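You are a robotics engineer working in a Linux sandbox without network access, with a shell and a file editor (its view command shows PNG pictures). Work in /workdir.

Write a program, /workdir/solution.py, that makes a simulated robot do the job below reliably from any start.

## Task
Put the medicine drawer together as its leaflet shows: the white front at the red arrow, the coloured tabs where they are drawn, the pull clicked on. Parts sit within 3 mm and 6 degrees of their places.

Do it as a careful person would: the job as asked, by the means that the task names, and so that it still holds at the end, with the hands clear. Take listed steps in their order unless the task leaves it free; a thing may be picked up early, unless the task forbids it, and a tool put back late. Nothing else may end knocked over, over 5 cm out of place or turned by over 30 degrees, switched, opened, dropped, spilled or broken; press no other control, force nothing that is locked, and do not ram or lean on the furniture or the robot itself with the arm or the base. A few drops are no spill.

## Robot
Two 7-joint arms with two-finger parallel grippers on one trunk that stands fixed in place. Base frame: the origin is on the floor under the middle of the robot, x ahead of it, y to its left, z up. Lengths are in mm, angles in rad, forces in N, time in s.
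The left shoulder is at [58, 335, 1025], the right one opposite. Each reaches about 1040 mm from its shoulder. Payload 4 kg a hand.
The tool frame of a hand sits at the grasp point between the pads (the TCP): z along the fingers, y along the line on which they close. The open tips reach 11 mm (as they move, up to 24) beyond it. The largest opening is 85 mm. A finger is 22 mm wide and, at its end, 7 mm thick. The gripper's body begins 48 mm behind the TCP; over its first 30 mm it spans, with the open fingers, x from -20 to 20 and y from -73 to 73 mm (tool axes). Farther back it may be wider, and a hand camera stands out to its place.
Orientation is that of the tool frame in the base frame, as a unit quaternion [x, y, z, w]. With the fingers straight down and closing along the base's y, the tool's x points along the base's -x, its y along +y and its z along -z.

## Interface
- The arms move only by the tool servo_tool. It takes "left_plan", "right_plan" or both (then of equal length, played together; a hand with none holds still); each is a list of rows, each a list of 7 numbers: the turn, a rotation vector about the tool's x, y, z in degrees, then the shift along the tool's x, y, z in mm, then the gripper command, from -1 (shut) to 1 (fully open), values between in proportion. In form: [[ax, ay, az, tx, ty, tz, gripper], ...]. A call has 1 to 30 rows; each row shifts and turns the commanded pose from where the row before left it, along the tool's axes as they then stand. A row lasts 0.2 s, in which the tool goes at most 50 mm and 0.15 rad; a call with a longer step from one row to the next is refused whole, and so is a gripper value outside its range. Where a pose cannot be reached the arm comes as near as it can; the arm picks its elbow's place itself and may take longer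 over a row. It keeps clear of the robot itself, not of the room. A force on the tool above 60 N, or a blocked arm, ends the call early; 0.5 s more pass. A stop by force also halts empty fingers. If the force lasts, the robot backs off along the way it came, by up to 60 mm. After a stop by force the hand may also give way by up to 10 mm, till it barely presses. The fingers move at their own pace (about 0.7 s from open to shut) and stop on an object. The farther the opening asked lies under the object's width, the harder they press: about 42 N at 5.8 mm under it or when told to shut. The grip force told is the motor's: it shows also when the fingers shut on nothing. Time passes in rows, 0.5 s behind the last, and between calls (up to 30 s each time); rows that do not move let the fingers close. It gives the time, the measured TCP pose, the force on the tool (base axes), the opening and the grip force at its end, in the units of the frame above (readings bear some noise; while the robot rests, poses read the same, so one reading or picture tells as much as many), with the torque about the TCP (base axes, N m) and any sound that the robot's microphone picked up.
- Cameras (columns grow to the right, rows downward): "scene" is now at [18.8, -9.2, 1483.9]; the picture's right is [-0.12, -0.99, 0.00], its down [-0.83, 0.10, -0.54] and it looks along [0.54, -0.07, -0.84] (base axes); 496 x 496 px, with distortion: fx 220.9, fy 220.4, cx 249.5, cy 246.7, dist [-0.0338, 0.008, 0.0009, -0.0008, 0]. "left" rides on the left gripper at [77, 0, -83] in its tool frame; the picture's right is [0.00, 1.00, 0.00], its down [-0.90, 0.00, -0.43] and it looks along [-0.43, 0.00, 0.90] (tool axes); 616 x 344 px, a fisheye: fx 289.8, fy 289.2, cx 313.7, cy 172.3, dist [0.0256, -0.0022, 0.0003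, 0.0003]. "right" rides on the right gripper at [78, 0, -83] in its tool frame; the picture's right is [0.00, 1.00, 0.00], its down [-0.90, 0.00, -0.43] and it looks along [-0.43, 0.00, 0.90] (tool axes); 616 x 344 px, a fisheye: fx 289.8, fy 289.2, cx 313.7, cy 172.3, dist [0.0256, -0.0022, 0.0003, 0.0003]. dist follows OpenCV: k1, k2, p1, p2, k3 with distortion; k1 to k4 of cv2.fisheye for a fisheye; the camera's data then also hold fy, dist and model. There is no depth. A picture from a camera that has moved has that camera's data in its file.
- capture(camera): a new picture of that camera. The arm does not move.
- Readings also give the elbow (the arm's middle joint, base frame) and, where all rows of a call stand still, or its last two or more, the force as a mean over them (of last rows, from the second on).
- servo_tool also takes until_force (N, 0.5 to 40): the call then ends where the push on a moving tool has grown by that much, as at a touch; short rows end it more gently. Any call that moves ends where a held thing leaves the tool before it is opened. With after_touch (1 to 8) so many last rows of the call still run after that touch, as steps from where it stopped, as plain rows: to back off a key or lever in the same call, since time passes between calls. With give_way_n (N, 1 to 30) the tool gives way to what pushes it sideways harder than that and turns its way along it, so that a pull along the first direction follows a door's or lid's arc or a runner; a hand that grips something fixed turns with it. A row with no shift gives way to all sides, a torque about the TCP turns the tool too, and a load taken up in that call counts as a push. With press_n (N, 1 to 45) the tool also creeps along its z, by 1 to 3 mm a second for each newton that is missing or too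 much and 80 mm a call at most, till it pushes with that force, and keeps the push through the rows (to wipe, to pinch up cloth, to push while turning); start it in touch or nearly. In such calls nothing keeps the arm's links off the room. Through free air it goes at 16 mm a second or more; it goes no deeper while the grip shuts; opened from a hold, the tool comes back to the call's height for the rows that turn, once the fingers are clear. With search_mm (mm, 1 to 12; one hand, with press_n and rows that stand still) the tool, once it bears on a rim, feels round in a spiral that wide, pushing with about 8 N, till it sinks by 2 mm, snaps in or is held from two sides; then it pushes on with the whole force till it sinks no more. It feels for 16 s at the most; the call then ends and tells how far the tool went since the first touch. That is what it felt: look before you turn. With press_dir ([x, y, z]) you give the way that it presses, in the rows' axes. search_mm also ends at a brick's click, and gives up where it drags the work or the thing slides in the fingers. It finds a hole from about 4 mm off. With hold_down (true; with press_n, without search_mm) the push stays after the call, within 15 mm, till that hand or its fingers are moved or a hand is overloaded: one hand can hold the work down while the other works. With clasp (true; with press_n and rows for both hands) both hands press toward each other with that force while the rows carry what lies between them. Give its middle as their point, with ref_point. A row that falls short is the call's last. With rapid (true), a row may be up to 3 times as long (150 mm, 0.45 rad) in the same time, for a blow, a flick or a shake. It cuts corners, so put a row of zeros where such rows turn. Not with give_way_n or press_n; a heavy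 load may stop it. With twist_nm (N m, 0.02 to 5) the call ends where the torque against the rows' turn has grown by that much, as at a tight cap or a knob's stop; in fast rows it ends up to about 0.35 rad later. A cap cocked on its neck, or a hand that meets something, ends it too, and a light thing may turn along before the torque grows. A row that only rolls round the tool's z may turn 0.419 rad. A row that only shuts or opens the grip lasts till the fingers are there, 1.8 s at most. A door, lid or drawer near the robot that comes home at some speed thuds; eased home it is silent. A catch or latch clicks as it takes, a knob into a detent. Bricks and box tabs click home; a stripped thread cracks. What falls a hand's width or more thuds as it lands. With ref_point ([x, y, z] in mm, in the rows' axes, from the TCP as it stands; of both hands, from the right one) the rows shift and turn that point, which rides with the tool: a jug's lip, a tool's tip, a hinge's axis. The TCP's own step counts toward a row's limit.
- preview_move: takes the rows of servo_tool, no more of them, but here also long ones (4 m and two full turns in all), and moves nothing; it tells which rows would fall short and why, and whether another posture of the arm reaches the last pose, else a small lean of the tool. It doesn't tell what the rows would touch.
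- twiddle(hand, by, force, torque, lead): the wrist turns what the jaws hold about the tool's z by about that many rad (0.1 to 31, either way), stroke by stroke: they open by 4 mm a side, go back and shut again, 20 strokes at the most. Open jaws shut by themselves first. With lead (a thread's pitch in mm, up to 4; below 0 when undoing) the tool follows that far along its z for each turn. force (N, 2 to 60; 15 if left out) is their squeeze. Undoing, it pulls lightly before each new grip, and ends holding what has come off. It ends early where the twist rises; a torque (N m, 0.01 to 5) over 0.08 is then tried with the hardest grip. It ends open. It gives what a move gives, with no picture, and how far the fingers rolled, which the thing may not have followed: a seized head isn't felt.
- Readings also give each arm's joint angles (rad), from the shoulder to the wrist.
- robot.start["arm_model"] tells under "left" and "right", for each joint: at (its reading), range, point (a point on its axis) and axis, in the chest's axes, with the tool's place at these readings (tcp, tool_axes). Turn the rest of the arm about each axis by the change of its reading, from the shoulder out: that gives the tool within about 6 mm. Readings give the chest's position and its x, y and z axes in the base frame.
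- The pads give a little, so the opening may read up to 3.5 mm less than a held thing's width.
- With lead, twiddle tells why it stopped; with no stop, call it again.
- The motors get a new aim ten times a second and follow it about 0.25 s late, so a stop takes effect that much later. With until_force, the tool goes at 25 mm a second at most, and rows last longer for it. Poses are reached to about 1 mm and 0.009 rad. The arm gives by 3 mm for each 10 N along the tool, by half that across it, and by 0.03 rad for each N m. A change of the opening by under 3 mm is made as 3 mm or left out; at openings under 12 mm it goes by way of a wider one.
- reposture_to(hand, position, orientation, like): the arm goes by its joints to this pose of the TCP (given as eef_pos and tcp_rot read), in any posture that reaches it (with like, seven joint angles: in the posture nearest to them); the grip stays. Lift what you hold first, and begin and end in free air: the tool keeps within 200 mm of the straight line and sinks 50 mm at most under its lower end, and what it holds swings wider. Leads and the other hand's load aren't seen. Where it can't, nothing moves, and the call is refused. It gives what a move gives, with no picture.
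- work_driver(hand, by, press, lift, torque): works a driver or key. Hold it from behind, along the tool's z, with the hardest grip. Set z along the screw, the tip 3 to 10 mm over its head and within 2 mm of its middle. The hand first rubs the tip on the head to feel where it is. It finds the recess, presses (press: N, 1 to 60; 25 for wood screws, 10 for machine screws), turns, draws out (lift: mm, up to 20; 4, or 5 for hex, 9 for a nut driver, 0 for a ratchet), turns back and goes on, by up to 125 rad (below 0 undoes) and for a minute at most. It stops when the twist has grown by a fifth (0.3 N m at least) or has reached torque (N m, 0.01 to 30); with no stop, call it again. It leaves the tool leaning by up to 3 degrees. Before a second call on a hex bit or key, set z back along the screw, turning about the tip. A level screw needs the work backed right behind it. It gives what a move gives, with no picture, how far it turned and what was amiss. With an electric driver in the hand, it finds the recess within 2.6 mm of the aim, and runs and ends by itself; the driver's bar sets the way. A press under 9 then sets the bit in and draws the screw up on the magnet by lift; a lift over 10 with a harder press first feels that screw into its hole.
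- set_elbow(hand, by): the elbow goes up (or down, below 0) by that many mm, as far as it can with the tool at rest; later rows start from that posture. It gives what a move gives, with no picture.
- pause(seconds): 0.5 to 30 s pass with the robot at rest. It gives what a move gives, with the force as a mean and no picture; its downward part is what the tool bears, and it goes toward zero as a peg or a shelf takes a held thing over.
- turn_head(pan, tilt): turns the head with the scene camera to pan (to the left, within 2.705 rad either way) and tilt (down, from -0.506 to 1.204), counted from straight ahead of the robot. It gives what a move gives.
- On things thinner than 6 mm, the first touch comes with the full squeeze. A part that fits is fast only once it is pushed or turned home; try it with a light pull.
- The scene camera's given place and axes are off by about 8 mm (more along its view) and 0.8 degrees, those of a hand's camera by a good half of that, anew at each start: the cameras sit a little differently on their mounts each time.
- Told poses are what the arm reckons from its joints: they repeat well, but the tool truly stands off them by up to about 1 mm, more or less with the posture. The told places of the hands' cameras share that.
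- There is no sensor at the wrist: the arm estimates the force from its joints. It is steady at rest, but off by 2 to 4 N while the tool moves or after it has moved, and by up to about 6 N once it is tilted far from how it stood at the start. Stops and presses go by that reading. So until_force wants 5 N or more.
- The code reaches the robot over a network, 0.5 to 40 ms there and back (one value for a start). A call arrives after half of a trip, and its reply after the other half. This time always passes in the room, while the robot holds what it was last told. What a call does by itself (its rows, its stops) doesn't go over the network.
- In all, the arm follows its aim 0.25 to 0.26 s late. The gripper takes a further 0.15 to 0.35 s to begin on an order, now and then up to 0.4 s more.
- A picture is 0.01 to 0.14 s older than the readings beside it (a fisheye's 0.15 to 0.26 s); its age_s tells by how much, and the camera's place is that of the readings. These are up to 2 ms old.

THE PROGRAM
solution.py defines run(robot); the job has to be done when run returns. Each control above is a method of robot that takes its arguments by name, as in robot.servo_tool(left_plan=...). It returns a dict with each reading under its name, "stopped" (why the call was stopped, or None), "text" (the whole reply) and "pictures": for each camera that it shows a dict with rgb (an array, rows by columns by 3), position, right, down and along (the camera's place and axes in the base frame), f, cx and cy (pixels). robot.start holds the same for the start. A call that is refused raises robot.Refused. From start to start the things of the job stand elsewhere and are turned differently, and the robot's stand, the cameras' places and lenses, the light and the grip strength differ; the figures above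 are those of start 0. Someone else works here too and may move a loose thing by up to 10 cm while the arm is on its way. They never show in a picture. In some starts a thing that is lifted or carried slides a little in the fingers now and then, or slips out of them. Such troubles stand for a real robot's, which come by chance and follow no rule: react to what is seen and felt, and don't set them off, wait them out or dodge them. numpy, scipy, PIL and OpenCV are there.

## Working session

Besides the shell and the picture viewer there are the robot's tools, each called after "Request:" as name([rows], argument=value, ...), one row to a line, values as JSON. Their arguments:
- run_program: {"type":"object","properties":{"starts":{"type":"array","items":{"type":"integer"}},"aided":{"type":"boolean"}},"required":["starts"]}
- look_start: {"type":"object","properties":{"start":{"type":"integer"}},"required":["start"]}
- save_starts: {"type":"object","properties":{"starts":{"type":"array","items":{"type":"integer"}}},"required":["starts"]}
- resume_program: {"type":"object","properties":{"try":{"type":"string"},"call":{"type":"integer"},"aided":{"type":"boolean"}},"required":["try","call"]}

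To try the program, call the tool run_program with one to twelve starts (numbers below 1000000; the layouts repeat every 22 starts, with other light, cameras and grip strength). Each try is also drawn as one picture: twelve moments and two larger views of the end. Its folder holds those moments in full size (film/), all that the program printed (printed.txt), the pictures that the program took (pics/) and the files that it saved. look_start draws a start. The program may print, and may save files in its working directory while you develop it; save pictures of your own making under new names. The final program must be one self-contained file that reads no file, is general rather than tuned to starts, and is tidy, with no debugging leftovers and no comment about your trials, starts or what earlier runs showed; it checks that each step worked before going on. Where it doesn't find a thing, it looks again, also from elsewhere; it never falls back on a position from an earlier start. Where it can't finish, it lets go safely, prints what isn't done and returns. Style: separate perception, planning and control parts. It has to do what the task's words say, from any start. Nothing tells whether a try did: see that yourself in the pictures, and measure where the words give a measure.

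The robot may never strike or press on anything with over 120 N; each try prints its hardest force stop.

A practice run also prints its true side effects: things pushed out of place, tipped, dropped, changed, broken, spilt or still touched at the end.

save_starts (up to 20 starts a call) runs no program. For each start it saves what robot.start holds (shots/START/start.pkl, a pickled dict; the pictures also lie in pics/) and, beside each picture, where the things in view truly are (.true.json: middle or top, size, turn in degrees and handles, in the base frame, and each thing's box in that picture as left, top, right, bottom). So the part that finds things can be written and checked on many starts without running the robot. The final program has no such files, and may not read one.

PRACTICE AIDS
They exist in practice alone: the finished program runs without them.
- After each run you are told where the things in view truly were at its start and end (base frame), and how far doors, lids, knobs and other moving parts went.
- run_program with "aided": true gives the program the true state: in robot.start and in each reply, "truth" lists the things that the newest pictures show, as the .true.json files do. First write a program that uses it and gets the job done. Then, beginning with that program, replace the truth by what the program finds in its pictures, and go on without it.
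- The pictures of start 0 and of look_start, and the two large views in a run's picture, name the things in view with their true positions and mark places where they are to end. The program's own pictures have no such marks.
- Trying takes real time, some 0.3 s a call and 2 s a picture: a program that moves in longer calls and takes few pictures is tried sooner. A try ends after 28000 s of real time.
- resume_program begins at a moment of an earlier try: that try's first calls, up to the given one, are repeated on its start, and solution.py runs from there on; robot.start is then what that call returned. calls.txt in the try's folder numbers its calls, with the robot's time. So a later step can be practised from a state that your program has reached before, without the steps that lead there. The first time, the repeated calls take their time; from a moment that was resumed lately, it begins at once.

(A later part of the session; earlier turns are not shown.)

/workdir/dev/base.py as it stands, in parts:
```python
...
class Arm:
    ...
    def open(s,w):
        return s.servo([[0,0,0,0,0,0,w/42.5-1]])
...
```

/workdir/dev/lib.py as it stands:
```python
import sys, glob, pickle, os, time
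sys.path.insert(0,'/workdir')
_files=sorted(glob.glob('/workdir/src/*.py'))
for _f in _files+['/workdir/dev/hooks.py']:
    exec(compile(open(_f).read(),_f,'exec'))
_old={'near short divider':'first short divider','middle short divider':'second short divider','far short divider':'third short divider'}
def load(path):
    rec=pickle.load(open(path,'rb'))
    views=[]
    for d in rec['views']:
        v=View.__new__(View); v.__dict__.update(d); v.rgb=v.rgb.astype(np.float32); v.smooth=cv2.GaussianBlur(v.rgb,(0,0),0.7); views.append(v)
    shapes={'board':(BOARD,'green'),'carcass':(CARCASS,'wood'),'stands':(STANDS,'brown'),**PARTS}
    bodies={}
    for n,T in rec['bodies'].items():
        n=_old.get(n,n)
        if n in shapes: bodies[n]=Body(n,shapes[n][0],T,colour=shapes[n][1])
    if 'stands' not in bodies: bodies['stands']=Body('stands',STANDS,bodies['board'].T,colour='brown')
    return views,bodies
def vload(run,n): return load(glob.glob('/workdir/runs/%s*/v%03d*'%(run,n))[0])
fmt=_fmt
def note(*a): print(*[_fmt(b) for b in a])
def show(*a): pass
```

```bash
cd /workdir && cat src/50_plan.py
```

```text
# ----------------------------------------------------------------------------
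# Planning
# ----------------------------------------------------------------------------
STANDOFF = 70.0                 # from where a hand looks at its grasp
HOVER = 13.0                    # over the mouth of the grooves
HANDOVER_COST = 5.0
ROOMS = ((22, 3.0, 0.0), (12, 2.0, 0.6), (7, 0.7, 1.6))     # spare opening, margin round the hand, cost


@dataclass
class Grasps:
    """Poses of the TCP in a part's frame, with the fingers' widths and a cost for each."""
    poses: np.ndarray
    widths: np.ndarray
    costs: np.ndarray

    def __getitem__(self, index):
        return Grasps(self.poses[index], self.widths[index], self.costs[index])

    def costing(self, costs):
        return Grasps(self.poses, self.widths, costs)

    def cheapest(self, count):
        """The indices of the cheapest grasps, and of as many spread over the dearer ones."""
        order = np.argsort(self.costs)[:np.isfinite(self.costs).sum()]
        return np.r_[order[:count], order[count::max(1, len(order) // count)]]


@dataclass
class Hold:
    """How an arm holds, or is to hold, a part."""
    arm: Arm
    part: Body
    grasp: np.ndarray
    width: float

    @property
    def grasps(self):
        return Grasps(self.grasp[None], np.array([self.width]), np.zeros(1))

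    @property
    def depth(self):
        """How far the part reaches in between the fingers."""
        return tip_reach(self.width) - carry(inverse(self.grasp), self.part.shape.points)[:, 2].min()


def pinches(shape, closing):
    """Ways to pinch a shape along one axis: (pose of the finger tips, width, cost, thickness if flush)."""
    u, v = (axis for axis in range(3) if axis != closing)
    counts = np.where(np.arange(3) == closing, 1, np.clip(np.ceil(2 * shape.size), 1, 100)).astype(int)
    cell = shape.size / counts
    cells = shape.low + (np.array(list(np.ndindex(*counts))) + 0.5) * cell
    flat = cells[:, None, [u, v]]
    inside = ((flat > shape.boxes[:, 0, [u, v]]) & (flat < shape.boxes[:, 1, [u, v]])).all(2)
    cells, inside = cells[inside.any(1)], inside[inside.any(1)]
    tops = np.where(inside, shape.boxes[:, 1, closing], -np.inf).max(1)
    bottoms = np.where(inside, shape.boxes[:, 0, closing], np.inf).min(1)
    thin, step = min(u, v, key=lambda axis: shape.size[axis]), 4 if shape.size.max() < 70 else 8
    for angle in np.radians(np.arange(0, 360, 15)):
        y, z = np.eye(3)[closing], np.cos(angle) * np.eye(3)[u] + np.sin(angle) * np.eye(3)[v]
        x = np.cross(y, z)
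        across, along = (cells - shape.middle) @ x, (cells - shape.middle) @ z
        for side in step * np.arange(np.ceil(across.min() / step), across.max() / step):
            strip = np.flatnonzero(np.abs(across - side) < 11)
            first, last = along[strip].min() - 0.3, along[strip].max() + 0.3
            tips = [(first + depth, 0.0) for depth in (6, 9, 13, 18, 25) if first + depth < last + 5]
            if shape.size[thin] < 12 and abs(z[thin]) > 0.45:       # with the tips flush with the far face
                room = shape.size[thin] / 2 - np.sign(z[thin]) * side * x[thin] - 11 * abs(x[thin])
                tips += [((room - less) / abs(z[thin]), shape.size[thin] * (less == 0.8 and abs(z[thin]) > 0.99))
                         for less in (0, 0.8, 1.6)]
            for tip, thickness in tips:
                pad = strip[along[strip] < tip]
                top, bottom = tops[pad].max(initial=-np.inf), bottoms[pad].min(initial=np.inf)
                touch = cells[pad[(tops[pad] > top - 0.3) & (bottoms[pad] < bottom + 0.3)]]
                area = len(touch) * cell[u] * cell[v]
                if area > 14:
                    lever, radius = length(touch.mean(0) - shape.middle), length(touch.std(0))
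                    point = shape.middle + side * x + tip * z + ((top + bottom) / 2 - shape.middle[closing]) * y
                    yield pose(point, np.c_[x, y, z]), top - bottom, 90 / area + lever / radius / 8, thickness


@functools.cache
def grasps_of(shape):
    """All grasps of a shape; a thin one may also be taken by its edges while it lies askew."""
    found = []
    for closing in np.flatnonzero(shape.size < OPEN - 8):
        for tips, width, cost, thickness in pinches(shape, closing):
            found.append((tips, width, cost))
            for roll in (-24, -16, -8, 8, 16, 24) if thickness else ():
                sine, cosine = np.abs(np.sin(np.radians(roll))), np.cos(np.radians(roll))
                askew = (tips @ pose((0.8 - thickness / 2) * Z, turn(roll * X))
                         @ pose(((width * sine + thickness * cosine) / 2 - 0.3) * Z))
                found.append((askew, width * cosine + thickness * sine, cost + abs(roll) / 10))
    tips, widths, costs = map(np.array, zip(*found))
    widths = widths.round(1)
    poses = tips @ pose(-tip_reach(widths)[:, None] * Z)
    grasps = Grasps(np.r_[poses, poses @ pose(R=turn(180 * Z))], np.tile(widths, 2), np.tile(costs, 2))
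    itself = [Body("part", shape, np.eye(4))]
    return grasps[hand_clearance(grasps.poses, grasps.widths + 2.6, itself, 20, 1.0, 60) > 0]


def hand_clearance(poses, widths, bodies, *room):
    """How far hands of some widths stay from the bodies."""
    found = np.zeros(len(poses))
    for width in np.unique(widths):
        found[widths == width] = clearance(hand_boxes(width, *room), poses[widths == width], bodies, 8.0)
    return found


def between_hands(given, taken):
    """How far a hand at each given grasp stays from one at each taken grasp, as they come and go."""
    found = np.full((len(given.costs), len(taken.costs)), -1.0)
    angles = angle_between(given.poses[:, None, :3, 2], taken.poses[:, :3, 2])
    for a, b in itertools.product(np.unique(given.widths), np.unique(taken.widths)):
        i, j = np.nonzero((angles > 55) & (angles < 155) & (given.widths == a)[:, None] & (taken.widths == b))
        found[i, j] = gaps(hand_boxes(b, 14, 0, STANDOFF), taken.poses[j], hand_boxes(a, 11, 0, STANDOFF), given.poses[i])
    return found


def tightness(gap, least):
    """The cost of a small gap."""
    return np.where(gap > least, 2 * np.exp(-np.maximum(gap - least, 0) / 1.8), np.inf)


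def slant(poses):
    """The cost of fingers and a camera that do not point down."""
    look = poses[..., :3, :3] @ turn(-CAMERA_SLANT * Y) @ Z
    tilt = angle_between(poses[..., :3, 2], -Z)
    return np.where(tilt < 80, (tilt / 70) ** 2 + (angle_between(look, -Z) / 55) ** 2, np.inf)


def camera_pose(eye, R):
    """The TCP's pose that puts the hand's camera at eye."""
    return pose(eye - R @ CAMERA, R)


def overhead(eye, heading, lean):
    """A pose from which the hand's camera looks down, leaning toward a heading."""
    return camera_pose(eye, hand_axes(heading, CAMERA_SLANT + lean))


def holding(arm, T, grasp):
    """The hand's pose that holds a part at T, leaned about the part's foot where it is far away."""
    return arm.leaned(T @ grasp, T[:3, 3], REACH - 1.5)


def parked(arm):
    return pose((470, arm.side * 430, 1030), hand_axes(-45 * arm.side, 25))


class GraspPlanner:
    """Chooses how to take a part so that it can be put in, if need be by way of the other hand."""

    def __init__(self, scene, arms):
        self.scene, self.arms = scene, arms

    def hand_at(self, arm, part, grasps):
        """The hand's poses for grasps of a part that stands or lies, leaned where it is far away."""
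        poses = part.T @ grasps.poses
        pivots = carry(poses, tip_reach(grasps.widths.mean()) * Z)
        pivots[:, 2] = part.corners[:, 2].min()
        return arm.leaned(poses, pivots, REACH - 3.5)

    def takes(self, arm, part):
        """All grasps with the cost of taking the part so from where it is, and the spare openings."""
        grasps = grasps_of(part.shape)
        poses = self.hand_at(arm, part, grasps)
        lean = angle_between(poses[:, :3, 2], (part.T @ grasps.poses)[:, :3, 2])
        costs = (grasps.costs + np.where(lean < 4, lean / 2, np.inf) + slant(poses) / 2
                 + (arm.strain(poses) + arm.strain(arm.leaned(backed(poses, STANDOFF)))) / 2)
        spares, extras = np.zeros(len(costs)), np.full(len(costs), np.inf)
        for spare, margin, extra in ROOMS:
            i = np.flatnonzero(np.isfinite(costs) & np.isinf(extras))
            i = i[hand_clearance(backed(poses[i], 0.4), grasps.widths[i], self.scene.obstacles(part),
                                 spare, margin, STANDOFF) > 0]
            spares[i], extras[i] = spare, extra
        return grasps.costing(costs + extras), spares

    def puts(self, arm, part, place, grasps):
        """For each grasp the cost of putting the part in, the symmetry used and how high it is let go."""
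        shorts = [0.0] if place.clicks else np.arange(0, min(place.depth - 9, 11), 1.5)
        costs = np.full((len(grasps.costs), len(part.shape.symmetries), len(shorts)), np.inf)
        for s, symmetry in enumerate(part.shape.symmetries):
            seated = place.at() @ symmetry @ grasps.poses
            fixed = slant(seated) * (3 if place.clicks else 1)
            for height, most in ((0, 0.7), (place.depth, 1.2)):
                poses = holding(arm, place.at(height), symmetry @ grasps.poses)
                lean = angle_between(poses[:, :3, 2], seated[:, :3, 2])
                fixed += arm.strain(poses) / 2 + np.where(lean < most, 6 * lean / most, np.inf)
            fixed += np.exp(arm.side * 2.5 * seated[:, 1, 2])              # leaning its own way leaves the other room
            fixed += 1.5 * (np.abs(grasps.poses[:, 0, 1]) < 0.9)           # pads on the faces keep them upright
            fixed += (s > 0) * (0.5 if part in self.scene.strayed else 6)
            i = np.flatnonzero(np.isfinite(fixed + grasps.costs))
            for k, short in enumerate(shorts):
                gap = hand_clearance(shifted(seated[i], short * Z), grasps.widths[i],
                                     self.scene.obstacles(part), 11)
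                costs[i, s, k] = fixed[i] + short / 3 + tightness(gap, 1.0)
                i = i[gap < 5]
        s, k = np.divmod(costs.reshape(len(costs), -1).argmin(1), len(shorts))
        return costs.min((1, 2)), s, np.asarray(shorts)[k]

    def finishing(self, arm, part, place, handovers):
        """The best grasps for an arm to be handed the part in, with so many hand-overs still to come."""
        grasps = grasps_of(part.shape)
        if not handovers:
            grasps = grasps.costing(grasps.costs + self.puts(arm, part, place, grasps)[0])
            return grasps[grasps.cheapest(120)]
        grasps, onward = grasps[grasps.cheapest(150)], self.finishing(arm.other, part, place, handovers - 1)
        costs = (tightness(between_hands(grasps, onward), 2.5) + onward.costs).min(1, initial=np.inf)
        grasps = grasps.costing(grasps.costs + costs + HANDOVER_COST)
        return grasps[grasps.cheapest(120)]

    def meeting(self, arm, part, given, taken):
        """The cost and the part's pose for a hand-over, with the hands in a V over the board."""
        up, across = -unit(given[:3, 2] + taken[:3, 2]), arm.side * unit(taken[:3, 2] - given[:3, 2])
        R = turn(grid({3: (30, 15), 4: (45, 15), 5: (60, 15)})[:, 3:]) @ np.array([np.cross(across, up), across, up])
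        point = carry(self.scene.board.T, (-90, np.clip(-self.scene.board.T[1, 3], -50, 50), 190))
        poses = pose(point, R) @ pose(-part.shape.middle)
        costs = np.where(arm.from_other(poses @ given, poses @ taken) > 40, 0.0, np.inf)
        for hand, grasp in ((arm, given), (arm.other, taken)):
            costs += hand.strain(poses @ grasp) + hand.strain(backed(poses @ grasp, STANDOFF))
            costs += (angle_between((poses @ grasp)[:, :3, 2], -Z) / 75) ** 4
        return costs.min() / 2, poses[costs.argmin()]

    def handover(self, arm, part, offered, onward):
        """The best of the offered grasps to hand over from: (cost, its index, the other's hold, meeting)."""
        index, best = offered.cheapest(60), (np.inf, None, None, None)
        costs = offered.costs[index, None] + tightness(between_hands(offered[index], onward), 2.5) + onward.costs
        for pair in np.argsort(costs, axis=None)[:150]:
            i, j = np.unravel_index(pair, costs.shape)
            if costs[i, j] + HANDOVER_COST >= best[0]:
                break
            cost, T = self.meeting(arm, part, offered.poses[index[i]], onward.poses[j])
            if costs[i, j] + HANDOVER_COST + cost < best[0]:
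                best = (costs[i, j] + HANDOVER_COST + cost, index[i],
                        Hold(arm.other, part, onward.poses[j], onward.widths[j]), T)
        return best

    def choose(self, part, place, offers):
        """Of the grasps {arm: grasps} the best: (arm, its index, the other's hold or None, meeting)."""
        plans = []
        for arm, offered in offers.items():
            costs = offered.costs + self.puts(arm, part, place, offered)[0]
            plans.append((costs.min(), arm, costs.argmin(), None, None))
        for later, good_enough in ((0, 10), (1, 25)):
            for arm, offered in offers.items():
                if min(plan[0] for plan in plans) > good_enough and np.isfinite(offered.costs).any():
                    cost, *plan = self.handover(arm, part, offered, self.finishing(arm.other, part, place, later))
                    plans.append((cost, arm, *plan))
        note("plans", [plan[0] for plan in plans])
        cost, *plan = min(plans, key=lambda plan: plan[0])
        if np.isinf(cost):
            raise NoGrasp(f"there is no way to hold the {part.name}")
        return plan

    def take(self, part, place):
        """The hold in which to take a part, and the spare opening for it."""
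        takes = {arm: self.takes(arm, part) for arm in self.arms}
        arm, i, _, _ = self.choose(part, place, {arm: takes[arm][0] for arm in self.arms})
        grasps, spares = takes[arm]
        return Hold(arm, part, grasps.poses[i], grasps.widths[i]), spares[i]


class NoGrasp(Trouble):
    """No hand can take a part as it lies."""


class MotionPlanner:
    """Finds free ways for the hands, and poses from which their cameras see well."""

    def __init__(self, scene, holds):
        self.scene, self.holds = scene, holds

    def pieces(self, arm):
        """The hand and its load, each as (boxes, pose in the tool's frame)."""
        hold = self.holds.get(arm)
        if hold:
            return [(hand_boxes(hold.width), np.eye(4)), (hold.part.shape.boxes, inverse(hold.grasp))]
        return [(hand_boxes(min(arm.width, arm.opening), abs(arm.width - arm.opening)), np.eye(4))]

    def room(self, arm, poses):
        obstacles = self.scene.obstacles(*(hold.part for hold in self.holds.values()))
        return np.min([clearance(boxes, poses @ T, obstacles, 10.0) for boxes, T in self.pieces(arm)], axis=0)

    def apart(self, arm, poses, other_poses):
        """How far the two hands with their loads are from each other."""
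        hands = [gaps(a, poses @ A, b, other_poses @ B) for a, A in self.pieces(arm) for b, B in self.pieces(arm.other)]
        return np.min(hands + [arm.from_other(poses, other_poses)], axis=0)

    def raised(self, arm, T, height):
        """A pose, lifted till the hand and its load are that high over the board."""
        lowest = min(carry(T @ local, box_corners(boxes))[..., 2].min() for boxes, local in self.pieces(arm))
        return arm.leaned(shifted(T, max(self.scene.level + height - lowest, 0) * Z), limit=REACH - 2)

    def is_free(self, arm, corners):
        """Whether the way through the corners can be gone; where it starts or ends in a tight spot, it may not get tighter."""
        ends = self.room(arm, np.array([corners[0], corners[-1]]))
        for k, (a, b) in enumerate(zip(corners, corners[1:])):
            poses = np.array([a, *arm.line(a, b, 15.0)])
            least, shift = 8.0, unit((b - a)[:3, 3])
            plumb = abs(shift[2]) > 0.999 or (arm not in self.holds and abs(shift @ a[:3, 2]) > 0.999)
            for end, leg in zip(ends, (0, len(corners) - 2)):
                least = min(least, end - 1.5) if k == leg and plumb else min(least, end - 0.1) if k == leg and end > 4 else least
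            slacks = arm.slacks(poses)
            if ((slacks < np.minimum(slacks[[0, -1]].min(0), 0) - 5).any()
                    or np.abs(np.diff(arm.joints(poses)[3])).max() > 90 or self.room(arm, poses).min() < least):
                return False
        return True

    def ways(self, arm, target):
        """Free paths to a pose: straight or over the things, then by drawing back and by swerves to the arm's side."""
        if near(arm.T, target, 1, 0.5):
            yield np.array([arm.T])
        for swerves, back in itertools.product(((0, 0), (0, 1), (1, 0), (1, 1), None), (0, STANDOFF)):
            start, end = (arm.leaned(backed(T, back), limit=REACH) for T in (arm.T, target))
            for height in (-np.inf, 90, 130, 190):
                up, over = self.raised(arm, start, height), self.raised(arm, end, height)
                wide = [arm.leaned(shifted(T, (-30, arm.side * 120, 0))) for T in (up, over)]
                middle = list(itertools.compress(wide, swerves)) if swerves else [parked(arm)]
                corners = [arm.T]
                for T in (start, up, *middle, over, end, target):
                    corners += [] if near(T, corners[-1], 0.01, 0.01) else [T]
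                if len(corners) > 1 and self.is_free(arm, corners):
                    yield arm.path(corners[1:])
                    break

    def together(self, arm, target, other_target):
        """Paths for both hands on which they stay apart; one may have to wait for the other."""
        found, own, others = [], [], []
        for a, b in itertools.zip_longest(self.ways(arm, target), self.ways(arm.other, other_target)):
            pairs = [(earlier, b) for earlier in own if b is not None]
            others += [b] * (b is not None)
            pairs += [(a, other) for other in others if a is not None]
            own += [a] * (a is not None)
            for a, b in pairs:
                for delay in (0, 6, -6, len(a), -len(b)):
                    count = max(len(a) + max(-delay, 0), len(b) + max(delay, 0))
                    A, B = (path[np.clip(np.arange(count) - max(wait, 0), 0, len(path) - 1)]
                            for path, wait in ((a, -delay), (b, delay)))
                    apart = self.apart(arm, A, B)
                    lack = max(min(18, apart[0] - 2, apart[-1] - 2) - apart.min(), 0)
                    if lack == 0 or apart.min() > 6:
                        found.append((lack, count, {arm: A, arm.other: B}))
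            if any(lack == 0 for lack, _, _ in found):
                break
        return min(found, key=lambda paths: paths[:2])[2] if found else None

    def free_spot(self, hold):
        """The hand's pose that lays its part on the most open spot of the board."""
        arm, board = hold.arm, self.scene.board
        T = arm.T @ inverse(hold.grasp)
        corners = carry(T, box_corners(hold.part.shape.outline)[0])
        foot = np.r_[corners.mean(0)[:2], corners[:, 2].min()]
        spots = carry(board.T, grid({0: (140, 10), 1: (280, 10)})[:, :3] + (-10, 0, 1))
        poses = shifted(arm.T, spots - foot)
        others = self.scene.bodies(hold.part, board)
        room = np.min([clearance(boxes, poses @ local, others, 40.0) for boxes, local in self.pieces(arm)], axis=0)
        return poses[(arm.strain(poses) - room / 10 + length(spots - foot) / 500).argmin()]

    def outlooks(self, arm, point, distance):
        """Poses in reach from which a hand's camera looks at a point, their costs, and the lines of sight."""
        angles = np.arange(0, 360, 20)
        heading, tilt, roll, farther = (v.reshape(-1, 1) for v in np.meshgrid(angles, (30, 42, 54), angles, (0, 40, 80)))
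        R = hand_axes(heading, tilt) @ turn(roll * Z)
        poses = camera_pose(point - (distance + farther) * R[:, :, 2], R @ turn((CAMERA_SLANT - 6) * Y))
        winding = (np.array(arm.joints(poses)).T - arm.joints(parked(arm)))[:, [1, 3]] / (110, 170)
        crossing = np.exp(-arm.side * arm.forearm(poses)[0][:, 1] / 70)
        costs = arm.strain(poses) + dot(winding, winding) + crossing + (((tilt - 40) / 20) ** 2 + farther / 45)[:, 0]
        i = np.flatnonzero(np.isfinite(costs))
        i = i[clearance(hand_boxes(OPEN), poses[i], self.scene.obstacles(), 20.0) > 15]
        return poses[i], costs[i], R[i, :, 2]

    def shares_seen(self, poses, points, things):
        """The share of the points that an open hand's camera sees from each pose."""
        fingers = hand_boxes(OPEN)[:8]
        return np.array([in_sight(carry(T, CAMERA), points, things + [(fingers, T)]).mean() for T in poses])

    def watches(self, hold, place):
        """The best poses for the free hand to watch a held part go into its place."""
        arm, shape, T = hold.arm.other, hold.part.shape, place.at(place.depth)
        holder = T @ hold.grasp
        poses, costs, sights = self.outlooks(arm, carry(T, 10 * Z), 160 + 0.4 * shape.size.max())
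        for other in (shifted(holder, 50 * Z), holder, place.at() @ hold.grasp):
            apart = np.minimum(arm.from_other(poses, other), gaps(hand_boxes(OPEN), poses, hand_boxes(hold.width, 11), other))
            costs = costs + tightness(apart / 10, 2.4) / 2
        costs += 4 * (1 - np.abs(sights @ holder[:3, 1])) + 0.4 * (sights[:, 0] < 0)
        best = np.argsort(costs)[:min(40, np.isfinite(costs).sum())]
        things = [body.thing for body in self.scene.bodies(hold.part)] + [(hand_boxes(hold.width), holder)]
        points = carry(T, shape.points[::len(shape.points) // 80])
        return list(poses[best[np.argsort(costs[best] - 4 * self.shares_seen(poses[best], points, things))[:6]]])

    def close_ups(self, arms, part, count=3):
        """Arms and poses for close looks at a loose part from several sides."""
        things = [body.thing for body in self.scene.bodies(part)]
        points = carry(part.T, part.shape.points[::len(part.shape.points) // 60])
        options = []
        for arm in arms:
            poses, costs, sights = self.outlooks(arm, part.middle, 165 + 0.3 * part.shape.size.max())
            i = np.argsort(costs)[:250]
            costs = costs[i] - 4 * self.shares_seen(poses[i], points, things)
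            options += [[cost, arm, T, unit(sight[:2])] for T, cost, sight in zip(poses[i], costs, sights[i])]
        chosen = []
        for _ in range(count if options else 0):
            _, arm, T, side = min(options, key=lambda option: option[0])
            chosen.append((arm, T))
            for option in options:
                option[0] += 5 * max(option[3] @ side, 0) ** 2
        return chosen
```

```bash
cd /workdir && ls shots runs; ls shots/0 shots/0/pics; python3 -c "
import json
d=json.load(open('shots/0/pics/000_scene.true.json'))
print(json.dumps(d)[:3000])"; cat dev/sim.py dev/v.py; ls runs/021_start0* runs/022* | head -60
```

```text
runs:
002_start1
003_start0
004_start0
005_start0
006_start0
007_start17
007_start4
007_start6
007_start9
008_start0
009_start0
010_start0
011_start0
012_start1
013_start0
014_start1
015_start0
016_start2
016_start3
016_start5
016_start6
016_start7
016_start8
017_start3
018_start0
019_start0
020_start3
020_start7
021_start0
021_start1
021_start3
021_start4
021_start5
021_start6
022_start0

shots:
0
1
10
11
12
13
14
15
16
17
18
19
2
3
4
5
6
7
8
9
shots/0:
pics
start.pkl

shots/0/pics:
000_left.json
000_left.png
000_left.true.json
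000_right.json
000_right.png
000_right.true.json
000_scene.json
000_scene.png
000_scene.true.json
{"time_s": 0.0, "things": [{"name": "drawer front", "centre": [560.0, 225.0, 786.0], "size": [147.0, 8.0, 70.0], "yaw": -90.0, "tilt": 0, "foot_top_z": [751.0, 821.0], "box": [149, 223, 192, 239]}, {"name": "drawer back", "centre": [620.0, 225.0, 776.0], "size": [147.0, 8.0, 50.0], "yaw": 90.0, "tilt": 0, "foot_top_z": [751.0, 801.0], "box": [153, 215, 193, 227]}, {"name": "long divider", "centre": [680.0, -115.0, 774.0], "size": [197.0, 4.0, 46.0], "yaw": 0.0, "tilt": 0, "foot_top_z": [751.0, 797.0], "box": [250, 184, 257, 225]}, {"name": "short divider", "centre": [680.0, 225.0, 774.0], "size": [147.0, 4.0, 46.0], "yaw": -90.0, "tilt": 0, "foot_top_z": [751.0, 797.0], "box": [155, 205, 193, 216]}, {"name": "red index tab", "centre": [680.0, -180.0, 775.0], "size": [30.0, 11.0, 32.0], "yaw": -90.0, "tilt": 0, "foot_top_z": [759.0, 791.0], "box": [265, 198, 272, 206]}, {"name": "short divider", "centre": [800.0, 225.0, 774.0], "size": [147.0, 4.0, 46.0], "yaw": -90.0, "tilt": 0, "foot_top_z": [751.0, 797.0], "box": [157, 185, 193, 196]}, {"name": "yellow index tab", "centre": [740.0, -180.0, 775.0], "size": [30.0, 11.0, 32.0], "yaw": -90.0, "tilt": 0, "foot_top_z": [759.0, 791.0], "box": [263, 189, 270, 196]}, {"name": "short divider", "centre": [740.0, 225.0, 774.0], "size": [147.0, 4.0, 46.0], "yaw": -90.0, "tilt": 0, "foot_top_z": [751.0, 797.0], "box": [156, 195, 193, 205]}, {"name": "blue index tab", "centre": [800.0, -180.0, 775.0], "size": [30.0, 11.0, 32.0], "yaw": -90.0, "tilt": 0, "foot_top_z": [759.0, 791.0], "box": [260, 180, 267, 187]}, {"name": "name plate", "centre": [670.0, -248.0, 769.0], "size": [50.0, 2.0, 36.0], "yaw": -90.0, "tilt": 0, "foot_top_z": [751.0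, 787.0], "box": [278, 200, 290, 207]}, {"name": "teal pull", "centre": [580.0, -205.0, 779.0], "size": [62.0, 35.0, 40.0], "yaw": -90.0, "tilt": 3, "foot_top_z": [758.0, 799.0], "box": [270, 213, 286, 226]}, {"name": "plaster pack", "centre": [565.0, 420.0, 748.0], "size": [66.0, 34.0, 17.0], "yaw": -87.0, "tilt": 0, "foot_top_z": [740.0, 757.0], "box": [115, 235, 135, 246]}, {"name": "gauze pack", "centre": [640.0, 415.0, 748.0], "size": [56.0, 36.0, 17.0], "yaw": -94.0, "tilt": 0, "foot_top_z": [740.0, 757.0], "box": [121, 221, 138, 230]}, {"name": "ointment pack", "centre": [715.0, 420.0, 748.0], "size": [70.0, 24.0, 17.0], "yaw": -88.0, "tilt": 0, "foot_top_z": [740.0, 757.0], "box": [122, 208, 141, 216]}]}
# a fake rig for offline planner tests
from lib import *
class FakeRobot:
    def __init__(s): s.start=pickle.load(open('/workdir/shots/0/start.pkl','rb'))
def setarm(arm,T,w=None):
    arm.rig.readings[arm.name+'_eef_pos']=T[:3,3]; arm.rig.readings[arm.name+'_tcp_rot']=Rotation.from_matrix(T[:3,:3]).as_quat()
    if w is not None: arm.rig.readings[arm.name+'_width']=w; arm.opening=w
def world(b):
    rig=Rig(FakeRobot()); S=Scene(pose((690,b,751))); P=S.parts; C=S.carcass
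    for a in rig.arms: setarm(a,parked(a))
    pl={'back':Place(C,pose((100,0,5)),50),'front':Place(C,pose((-100,0,5)),50),'long divider':Place(C,pose((0,0,5),LENGTHWISE),50),
     'first short divider':Place(C,pose((50,0,5)),50),'second short divider':Place(C,pose((0,0,5)),50),'third short divider':Place(C,pose((-50,0,5)),50),
     'red tab':Place(P['third short divider'],pose((0,36,32)),14),'yellow tab':Place(P['second short divider'],pose((0,-36,32)),14),'blue tab':Place(P['first short divider'],pose((0,36,32)),14),
     'pull':Place(P['front'],pose((0,0,30.6)),18,clicks=True),'name plate':Place(P['pull'],pose((-8.75,0,4.2)),21,-4)}
    return rig,S,pl
def desc(h):
    g=h.grasp; return '%s w%.1f tip%s z%s x%s'%(h.arm.name[0],h.width,fmt(carry(g,tip_reach(h.width)*Z).round(0)),fmt(g[:3,2]),fmt(g[:3,0].round(1)))
def world_from(run,n):
    views,B=vload(run,n); rig,S,pl=world(20)
    S.board.put(B["board"].T); S.carcass.put_at(B["carcass"].T,S.board)
    for k,p in S.parts.items():
        if k in B: p.put_at(B[k].T,S.board)
        else: S.missing.add(p)
    for a,(bx,T) in zip(rig.arms,views[-1].hands):
        setarm(a,T@pose(-Z),2*(bx[0][0][1]+1.5))
    return rig,S,pl,views
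# usage: v.py out.png run pkl-prefix[:viewidx[:x0,y0,x1,y1[:scale[:raw]]]] ...
from lib import *
out=sys.argv[1]; run_=glob.glob('/workdir/runs/'+sys.argv[2]+'*')[0]
ims=[]
for a in sys.argv[3:]:
    p=a.split(':')
    views,bodies=load(glob.glob(run_+'/v%03d*'%int(p[0]))[0])
    idx=range(len(views)) if len(p)<2 or p[1]=='' else [int(p[1])]
    for i in idx:
        s=float(p[3]) if len(p)>3 and p[3] else (2 if len(p)<3 else 4)
        im=overlay(views[i],[] if len(p)>4 else list(bodies.values()),s)
        if len(p)>2 and p[2]:
            x0,y0,x1,y1=[int(int(v)*s) for v in p[2].split(',')]; im=im[y0:y1,x0:x1]
        ims.append(im)
W=1300; rows=[];cur=[];w=0
for im in ims:
    if cur and w+im.shape[1]>W: rows.append(cur);cur=[];w=0
    cur.append(im);w+=im.shape[1]
rows.append(cur)
W=max(sum(i.shape[1] for i in r) for r in rows)
o=[]
for r in rows:
    h=max(i.shape[0] for i in r); c=np.zeros((h,W,3),np.uint8);x=0
    for i in r: c[:i.shape[0],x:x+i.shape[1]]=i;x+=i.shape[1]
    o.append(c)
cv2.imwrite(out,np.vstack(o))
runs/021_start0:
calls.txt
film
film.png
log.txt
pics
printed.txt
solution.py
state_120.pkl
state_128.pkl
state_166.pkl
state_187.pkl
state_213.pkl
state_234.pkl
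state_259.pkl
state_283.pkl
state_291.pkl
state_31.pkl
state_310.pkl
state_330.pkl
state_350.pkl
state_53.pkl
state_75.pkl
v001_survey.pkl
v002_pick.pkl
v003_held.pkl
v004_held.pkl
v005_done.pkl
v006_pick.pkl
v007_held.pkl
v008_held.pkl
v009_done.pkl
v010_pick.pkl
v011_held.pkl
v012_held.pkl
v013_done.pkl
v014_pick.pkl
v015_held.pkl
v016_held.pkl
v017_held.pkl
v018_held.pkl
v019_held.pkl
v020_held.pkl
v021_held.pkl
v022_done.pkl
v023_pick.pkl
v024_search.pkl
v025_close.pkl
v026_pick.pkl
v027_held.pkl
v028_held.pkl
v029_held.pkl
v030_done.pkl
v031_pick.pkl
v032_held.pkl
v033_held.pkl
v034_done.pkl
v035_pick.pkl
v036_held.pkl
v037_held.pkl
```

View /workdir/start0/pics/000_scene.png

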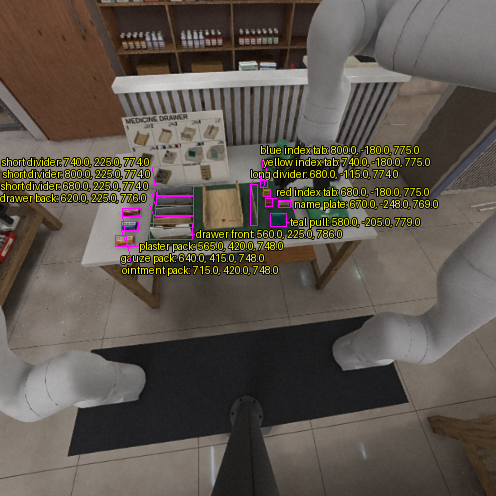

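```bash
cd /workdir && cat dev/lib.py dev/rect.py | head -70; ls pics | head -20; python3 - <<'E'
import json,glob
for s in range(20):
    d=json.load(open(f'shots/{s}/pics/000_scene.true.json'))
    t={x['name']:x for x in d['things']}
    print(s, [(k[:6],[int(v) for v in t[k]['centre'][:2]],int(t[k]['yaw'])) for k in ('drawer front','red index tab','yellow index tab','blue index tab','teal pull','name plate') if k in t], [k for k in t if k not in ('drawer front','drawer back','long divider','short divider','red index tab','yellow index tab','blue index tab','teal pull','name plate','plaster pack','gauze pack','ointment pack')])
E
```

```text
import sys, glob, pickle, os, time
sys.path.insert(0,'/workdir')
_files=sorted(glob.glob('/workdir/src/*.py'))
for _f in _files+['/workdir/dev/hooks.py']:
    exec(compile(open(_f).read(),_f,'exec'))
_old={'near short divider':'first short divider','middle short divider':'second short divider','far short divider':'third short divider'}
def load(path):
    rec=pickle.load(open(path,'rb'))
    views=[]
    for d in rec['views']:
        v=View.__new__(View); v.__dict__.update(d); v.rgb=v.rgb.astype(np.float32); v.smooth=cv2.GaussianBlur(v.rgb,(0,0),0.7); views.append(v)
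    shapes={'board':(BOARD,'green'),'carcass':(CARCASS,'wood'),'stands':(STANDS,'brown'),**PARTS}
    bodies={}
    for n,T in rec['bodies'].items():
        n=_old.get(n,n)
        if n in shapes: bodies[n]=Body(n,shapes[n][0],T,colour=shapes[n][1])
    if 'stands' not in bodies: bodies['stands']=Body('stands',STANDS,bodies['board'].T,colour='brown')
    return views,bodies
def vload(run,n): return load(glob.glob('/workdir/runs/%s*/v%03d*'%(run,n))[0])
fmt=_fmt
def note(*a): print(*[_fmt(b) for b in a])
def show(*a): pass
for f in ('base','edge','kit0'): exec(open(f'dev/{f}.py').read())
def load(fn):
    out={}
    for k,v in pickle.load(open(fn,'rb')).items():
        c=Cam.__new__(Cam); c.__dict__.update(v); out[k]=c
    return out
def panel(c,origin,ea,eb,ar,br,s=12,label='',tick=5):
    "plane origin+a*ea+b*eb ; a to the right, b up"
    ea=np.array(ea,float);eb=np.array(eb,float)
    w=int((ar[1]-ar[0])*s);h=int((br[1]-br[0])*s)
    im=c.warp(np.array(origin,float)+ea*ar[0]+eb*br[1],ea/s,-eb/s,w,h)[...,::-1].astype(float)
    im=np.clip((im-np.percentile(im,0.5))/(np.percentile(im,99.7)-np.percentile(im,0.5)),0,1)**0.85*255; im=np.ascontiguousarray(im.astype(np.uint8))
    for a in range(int(np.ceil(ar[0]/tick))*tick,int(ar[1])+1,tick):
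        x=int(round((a-ar[0])*s)); cv2.putText(im,str(a),(x+2,h-4),0,0.35,(0,255,255),1)
        for b in range(int(np.ceil(br[0]/tick))*tick,int(br[1])+1,tick):
            y=int(round((br[1]-b)*s)); cv2.drawMarker(im,(x,y),(255,0,255),cv2.MARKER_CROSS,5,1)
    for b in range(int(np.ceil(br[0]/tick))*tick,int(br[1])+1,tick): cv2.putText(im,str(b),(2,int((br[1]-b)*s)-2),0,0.35,(0,255,255),1)
    cv2.putText(im,label,(30,14),0,0.5,(0,255,0),1)
    return im
def sheet(ims,cols,fn='pics/a.png'):
    rows=[]
    for i in range(0,len(ims),cols):
        r=ims[i:i+cols]; h=max(m.shape[0] for m in r)
        rows.append(np.hstack([cv2.copyMakeBorder(m,0,h-m.shape[0]+3,0,3,0) for m in r]))
    w=max(r.shape[1] for r in rows)
    cv2.imwrite(fn,np.vstack([cv2.copyMakeBorder(r,0,0,0,w-r.shape[1],0) for r in rows]))
a.png
all.png
b.png
0 [('drawer', [560, 225], -90), ('red in', [680, -180], -90), ('yellow', [740, -180], -90), ('blue i', [800, -180], -90), ('teal p', [580, -205], -90), ('name p', [670, -248], -90)] []
1 [('drawer', [560, 225], -90), ('red in', [680, -180], -90), ('yellow', [740, -180], -90), ('blue i', [800, -180], -90), ('teal p', [580, -205], -90), ('name p', [670, -248], -90)] ['medicine drawer carcass', 'drawer parts board']
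2 [('drawer', [560, 225], -90), ('red in', [680, -180], -90), ('yellow', [740, -180], -90), ('blue i', [800, -180], -90), ('teal p', [580, -205], -90), ('name p', [670, -248], -90)] ['medicine drawer carcass', 'drawer parts board', 'folded green t-shirt']
3 [('drawer', [560, 225], -90), ('red in', [680, -180], -90), ('yellow', [740, -180], -90), ('blue i', [800, -180], -90), ('teal p', [580, -205], -90), ('name p', [670, -248], -90)] ['folded green t-shirt', 'medicine drawer carcass', 'drawer parts board']
4 [('drawer', [560, 225], -90), ('red in', [680, -180], -90), ('yellow', [740, -180], -90), ('blue i', [800, -180], -90), ('teal p', [549, -202], -46), ('name p', [670, -248], -90)] ['folded green t-shirt', 'medicine drawer carcass', 'drawer parts board']
5 [('drawer', [560, 275], -90), ('red in', [680, -130], -90), ('yellow', [740, -130], -90), ('blue i', [800, -130], -90), ('teal p', [561, -173], -67), ('name p', [670, -198], -90)] ['folded green t-shirt', 'medicine drawer carcass', 'drawer parts board']
6 [('drawer', [560, 175], -90), ('red in', [680, -230], -90), ('yellow', [740, -230], -90), ('blue i', [800, -230], -90), ('teal p', [576, -217], -117), ('name p', [670, -298], -90)] ['folded green t-shirt', 'medicine drawer carcass', 'drawer parts board']
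7 [('drawer', [560, 225], -90), ('red in', [680, -180], -90), ('yellow', [740, -180], -90), ('blue i', [800, -180], -90), ('teal p', [580, -205], -90), ('name p', [670, -248], -90)] ['medicine drawer carcass', 'drawer parts board', 'folded green t-shirt']
8 [('drawer', [560, 225], -90), ('red in', [680, -180], -90), ('yellow', [740, -180], -90), ('blue i', [800, -180], -90), ('teal p', [580, -205], -90), ('name p', [670, -248], -90)] ['folded green t-shirt', 'medicine drawer carcass', 'drawer parts board']
9 [('drawer', [560, 275], -90), ('red in', [680, -130], -90), ('yellow', [740, -130], -90), ('blue i', [800, -130], -90), ('teal p', [604, -115], 94), ('name p', [670, -198], -90)] ['folded green t-shirt', 'medicine drawer carcass', 'drawer parts board']
10 [('drawer', [560, 225], -90), ('red in', [680, -180], -90), ('yellow', [740, -180], -90), ('blue i', [800, -180], -90), ('teal p', [580, -205], -90), ('name p', [670, -248], -90)] ['folded green t-shirt', 'medicine drawer carcass']
11 [('drawer', [560, 225], -90), ('red in', [680, -180], -90), ('yellow', [740, -180], -90), ('blue i', [800, -180], -90), ('teal p', [562, -169], 78), ('name p', [670, -248], -90)] ['medicine drawer carcass', 'drawer parts board', 'folded green t-shirt']
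12 [('drawer', [560, 225], -90), ('red in', [680, -180], -90), ('yellow', [740, -180], -90), ('blue i', [800, -180], -90), ('teal p', [580, -205], -90), ('name p', [670, -248], -90)] ['folded green t-shirt', 'medicine drawer carcass', 'drawer parts board']
13 [('drawer', [560, 225], -90), ('red in', [680, -180], -90), ('yellow', [740, -180], -90), ('blue i', [800, -180], -90), ('teal p', [580, -205], -90), ('name p', [670, -248], -90)] []
14 [('drawer', [560, 225], -90), ('red in', [680, -180], -90), ('yellow', [740, -180], -90), ('blue i', [800, -180], -90), ('teal p', [563, -165], 82), ('name p', [670, -248], -90)] ['folded green t-shirt', 'medicine drawer carcass', 'drawer parts board']
15 [('drawer', [560, 175], -90), ('red in', [680, -230], -90), ('yellow', [740, -230], -90), ('blue i', [800, -230], -90), ('teal p', [580, -255], -90), ('name p', [670, -298], -90)] ['folded green t-shirt', 'medicine drawer carcass']
16 [('drawer', [560, 225], -90), ('red in', [680, -180], -90), ('yellow', [740, -180], -90), ('blue i', [800, -180], -90), ('teal p', [580, -205], -90), ('name p', [670, -248], -90)] ['medicine drawer carcass', 'drawer parts board']
17 [('drawer', [560, 125], -90), ('red in', [680, -280], -90), ('yellow', [740, -280], -90), ('blue i', [800, -280], -90), ('teal p', [565, -284], -121), ('name p', [670, -348], -90)] ['medicine drawer carcass', 'drawer parts board', 'folded green t-shirt']
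18 [('drawer', [560, 225], -90), ('red in', [680, -180], -90), ('yellow', [740, -180], -90), ('blue i', [800, -180], -90), ('teal p', [574, -187], -87), ('name p', [670, -248], -90)] ['folded green t-shirt']
19 [('drawer', [560, 225], -90), ('red in', [680, -180], -90), ('yellow', [740, -180], -90), ('blue i', [800, -180], -90), ('teal p', [552, -167], -143), ('name p', [670, -248], -90)] ['medicine drawer carcass', 'drawer parts board', 'folded green t-shirt']
```

```bash
cd /workdir && python3 - <<'E'
import cv2,numpy as np,glob,pickle
ims=[]
for s in range(20):
    st=pickle.load(open(f'shots/{s}/start.pkl','rb'))
    p=st['pictures']['scene']
    R=np.array([p['right'],p['down'],p['along']]).T
    q=(np.array([930,200,880.])-p['position'])@R
    u,v=q[:2]/q[2]*p['f']+[p['cx'],p['cy']]
    im=cv2.getRectSubPix(np.ascontiguousarray(p['rgb'][...,::-1]),(130,90),(float(u),float(v)))
    ims.append(cv2.resize(im,None,fx=2.4,fy=2.4,interpolation=cv2.INTER_CUBIC))
cv2.imwrite('pics/a.png',np.vstack([np.hstack(ims[i:i+4]) for i in range(0,20,4)]))
E
ls runs/00[2-7]*/pics | head -80
```

```text
000_left.png
000_scene.png
```

View /workdir/pics/a.png

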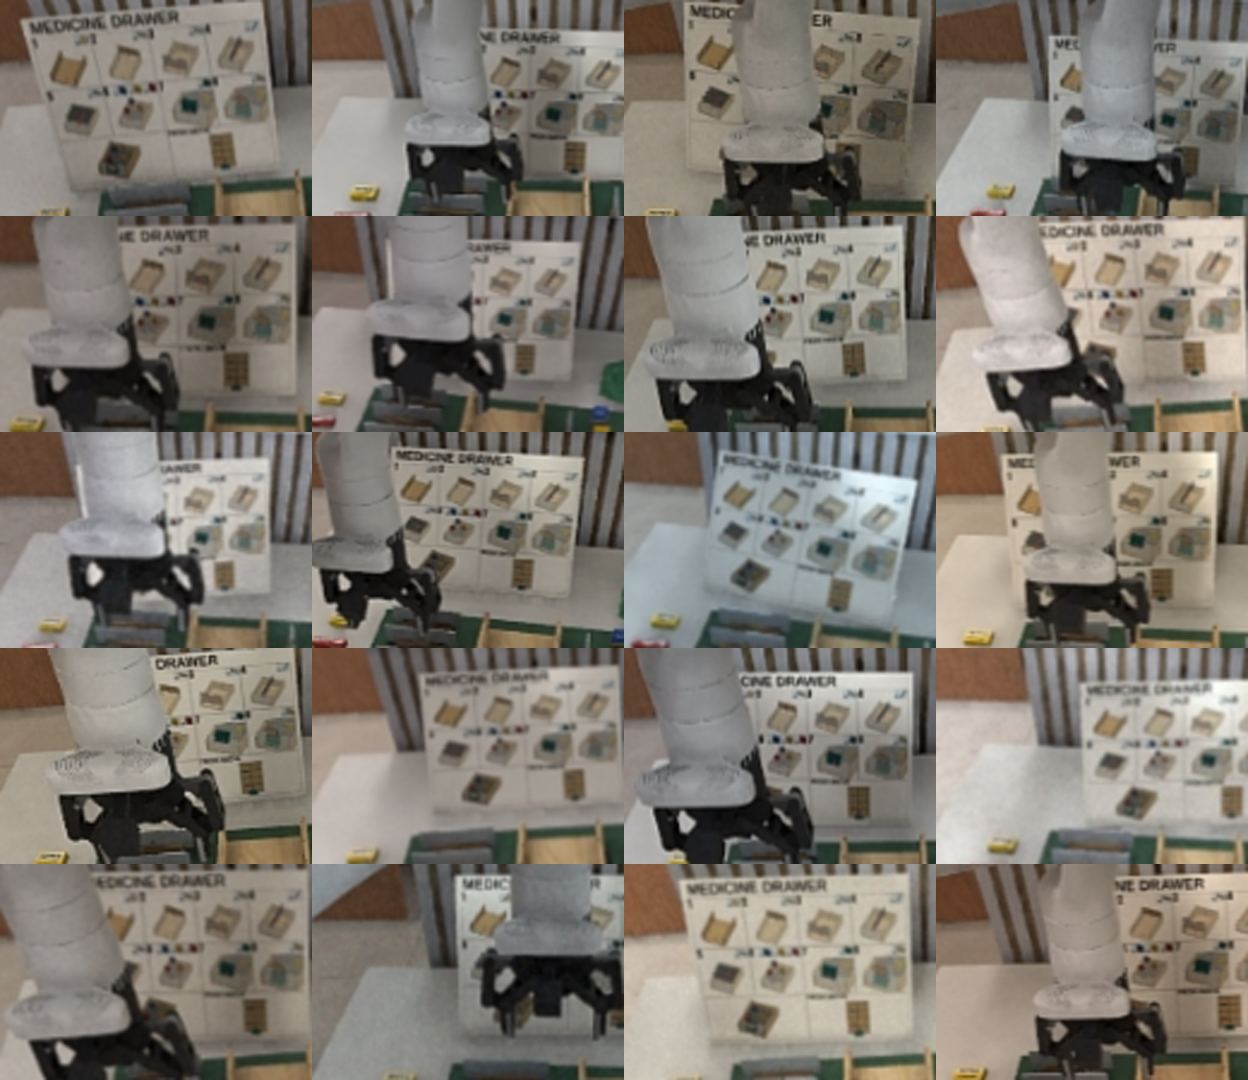

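```bash
cd /workdir && for d in runs/002* runs/003* runs/004* runs/007*; do echo $d; ls $d $d/pics | tr '\n' ' '; echo; done; cat dev/explore4.py | head -40; du -sh runs; df -h /workdir | tail -1
```

```text
runs/002_start1
runs/002_start1: pics  runs/002_start1/pics: 000_left.png 000_scene.png 
runs/003_start0
runs/003_start0: calls.txt film.png out.pkl printed.txt solution.py 
runs/004_start0
runs/004_start0: calls.txt film.png out.pkl printed.txt solution.py 
runs/007_start17
runs/007_start17: calls.txt film.png out.pkl printed.txt solution.py 
runs/007_start4
runs/007_start4: calls.txt film.png out.pkl printed.txt solution.py 
runs/007_start6
runs/007_start6: calls.txt film.png out.pkl printed.txt solution.py 
runs/007_start9
runs/007_start9: calls.txt film.png out.pkl printed.txt solution.py 
def run(robot):
    L=Arm(robot,'left'); Rr=Arm(robot,'right'); out={}
    KL=Kin(robot.start,'left'); KR=Kin(robot.start,'right')
    ready(robot,L,KL,[600,300,1000],tool(0,25))
    ready(robot,Rr,KR,[600,-400,1000],tool(0,25))
    def shot(A,name,t,d,h,tilt,lean=0):
        p,R=view(t,d,h,tilt,lean)
        if wrist_d(A.side,p,R)>730 or p[2]<835: print(name,'skip',p,wrist_d(A.side,p,R)); return
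        if A.p[2]<880: A.move(A.p+[0,0,880-A.p[2]])
        A.move([p[0],p[1],max(p[2],880)],R)
        r=A.move(p,R)
        print(name,np.round(p),A.p,r[A.side+'_joint angles'],r['stopped'])
        pic=A.look(); pic['tcp']=A.p.copy(); pic['quat']=A.R.as_quat(); pic['side']=A.side; out[name]=pic
    shot(L,'a0',[690,150,770],330,0,25)
    shot(L,'a1',[690,20,780],230,0,25)
    shot(L,'a2',[690,20,780],230,-90,35,10)
    shot(L,'a3',[590,95,806],140,0,25)
    shot(L,'a4',[665,95,806],140,0,25)
    shot(L,'a5',[765,95,806],140,0,25)
    shot(L,'a6',[765,-55,806],140,0,30)
    shot(L,'a7',[615,-55,806],140,0,25)
    shot(L,'a8',[690,-55,790],170,-90,65,5)
    shot(L,'a9',[690,225,780],260,-90,25,8)
    shot(L,'a10',[560,225,821],140,0,25)
    shot(L,'a11',[620,225,801],150,0,25)
    shot(L,'a12',[740,225,797],150,0,25)
    shot(L,'a13',[560,225,790],190,0,-20)
    shot(L,'a14',[740,225,790],200,0,60)
    shot(L,'a15',[960,100,800],200,0,75)
    shot(L,'a16',[990,100,880],200,0,80)
    L.move([600,450,1000],tool(0,25))
    shot(Rr,'b0',[690,-120,770],330,0,25)
    shot(Rr,'b1',[690,20,780],230,0,25)
    shot(Rr,'b2',[690,20,780],230,90,35,10)
    shot(Rr,'b3',[690,95,790],170,90,65,5)
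    shot(Rr,'b4',[680,-115,780],170,90,65,5)
    shot(Rr,'b5',[680,-115,797],170,90,25,5)
    shot(Rr,'b6',[580,-205,799],150,0,25)
    shot(Rr,'b7',[580,-205,790],150,90,70)
    shot(Rr,'b8',[580,-205,790],200,0,-15)
1.1G	runs
/dev/vda        252G  2.5G   79G   4% /ls: cannot access 'runs/003_start0/pics': No such file or directory
ls: cannot access 'runs/004_start0/pics': No such file or directory
ls: cannot access 'runs/007_start17/pics': No such file or directory
ls: cannot access 'runs/007_start4/pics': No such file or directory
ls: cannot access 'runs/007_start6/pics': No such file or directory
ls: cannot access 'runs/007_start9/pics': No such file or directory
```

```bash
cd /workdir && python3 - <<'E'
import cv2,numpy as np,glob,pickle
ims=[]
for d in sorted(glob.glob('runs/00[347]*')):
    o=pickle.load(open(d+'/out.pkl','rb'))
    print(d,list(o)[:40])
    for k,p in o.items():
        if isinstance(p,dict) and 'along' in p and p['along'][0]>0.6 and p['position'][0]>700:
            im=np.ascontiguousarray(p['rgb'][...,::-1]); cv2.putText(im,d[5:]+' '+k,(5,15),0,0.5,(0,0,255),1); ims.append(im)
print(len(ims))
while len(ims)%2: ims.append(ims[0]*0)
ims=ims[:10]
cv2.imwrite('pics/a.png',np.vstack([np.hstack(ims[i:i+2]) for i in range(0,len(ims),2)]))
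E
```

```text
runs/003_start0 ['leaf', 'leaf0', 'leaf1', 'leaf2', 'leaf3', 'leaf4', 'leaf5', 'leaf6', 'leaf7', 'leafb0', 'leafb1']
runs/004_start0 ['l0', 'l1', 'l2', 'l3', 'carc0', 'carc1', 'carc2', 'rack0', 'rack1', 'rack2', 'rack3', 'r0', 'r1', 'r2', 'r3', 'r4', 'r5', 'r6', 'r7']
runs/007_start17 ['mid', 'p0', 'p1', 'p2']
runs/007_start4 ['mid', 'p0', 'p1']
runs/007_start6 ['mid', 'p0', 'p1']
runs/007_start9 ['mid', 'p0', 'p1', 'p2']
18
```

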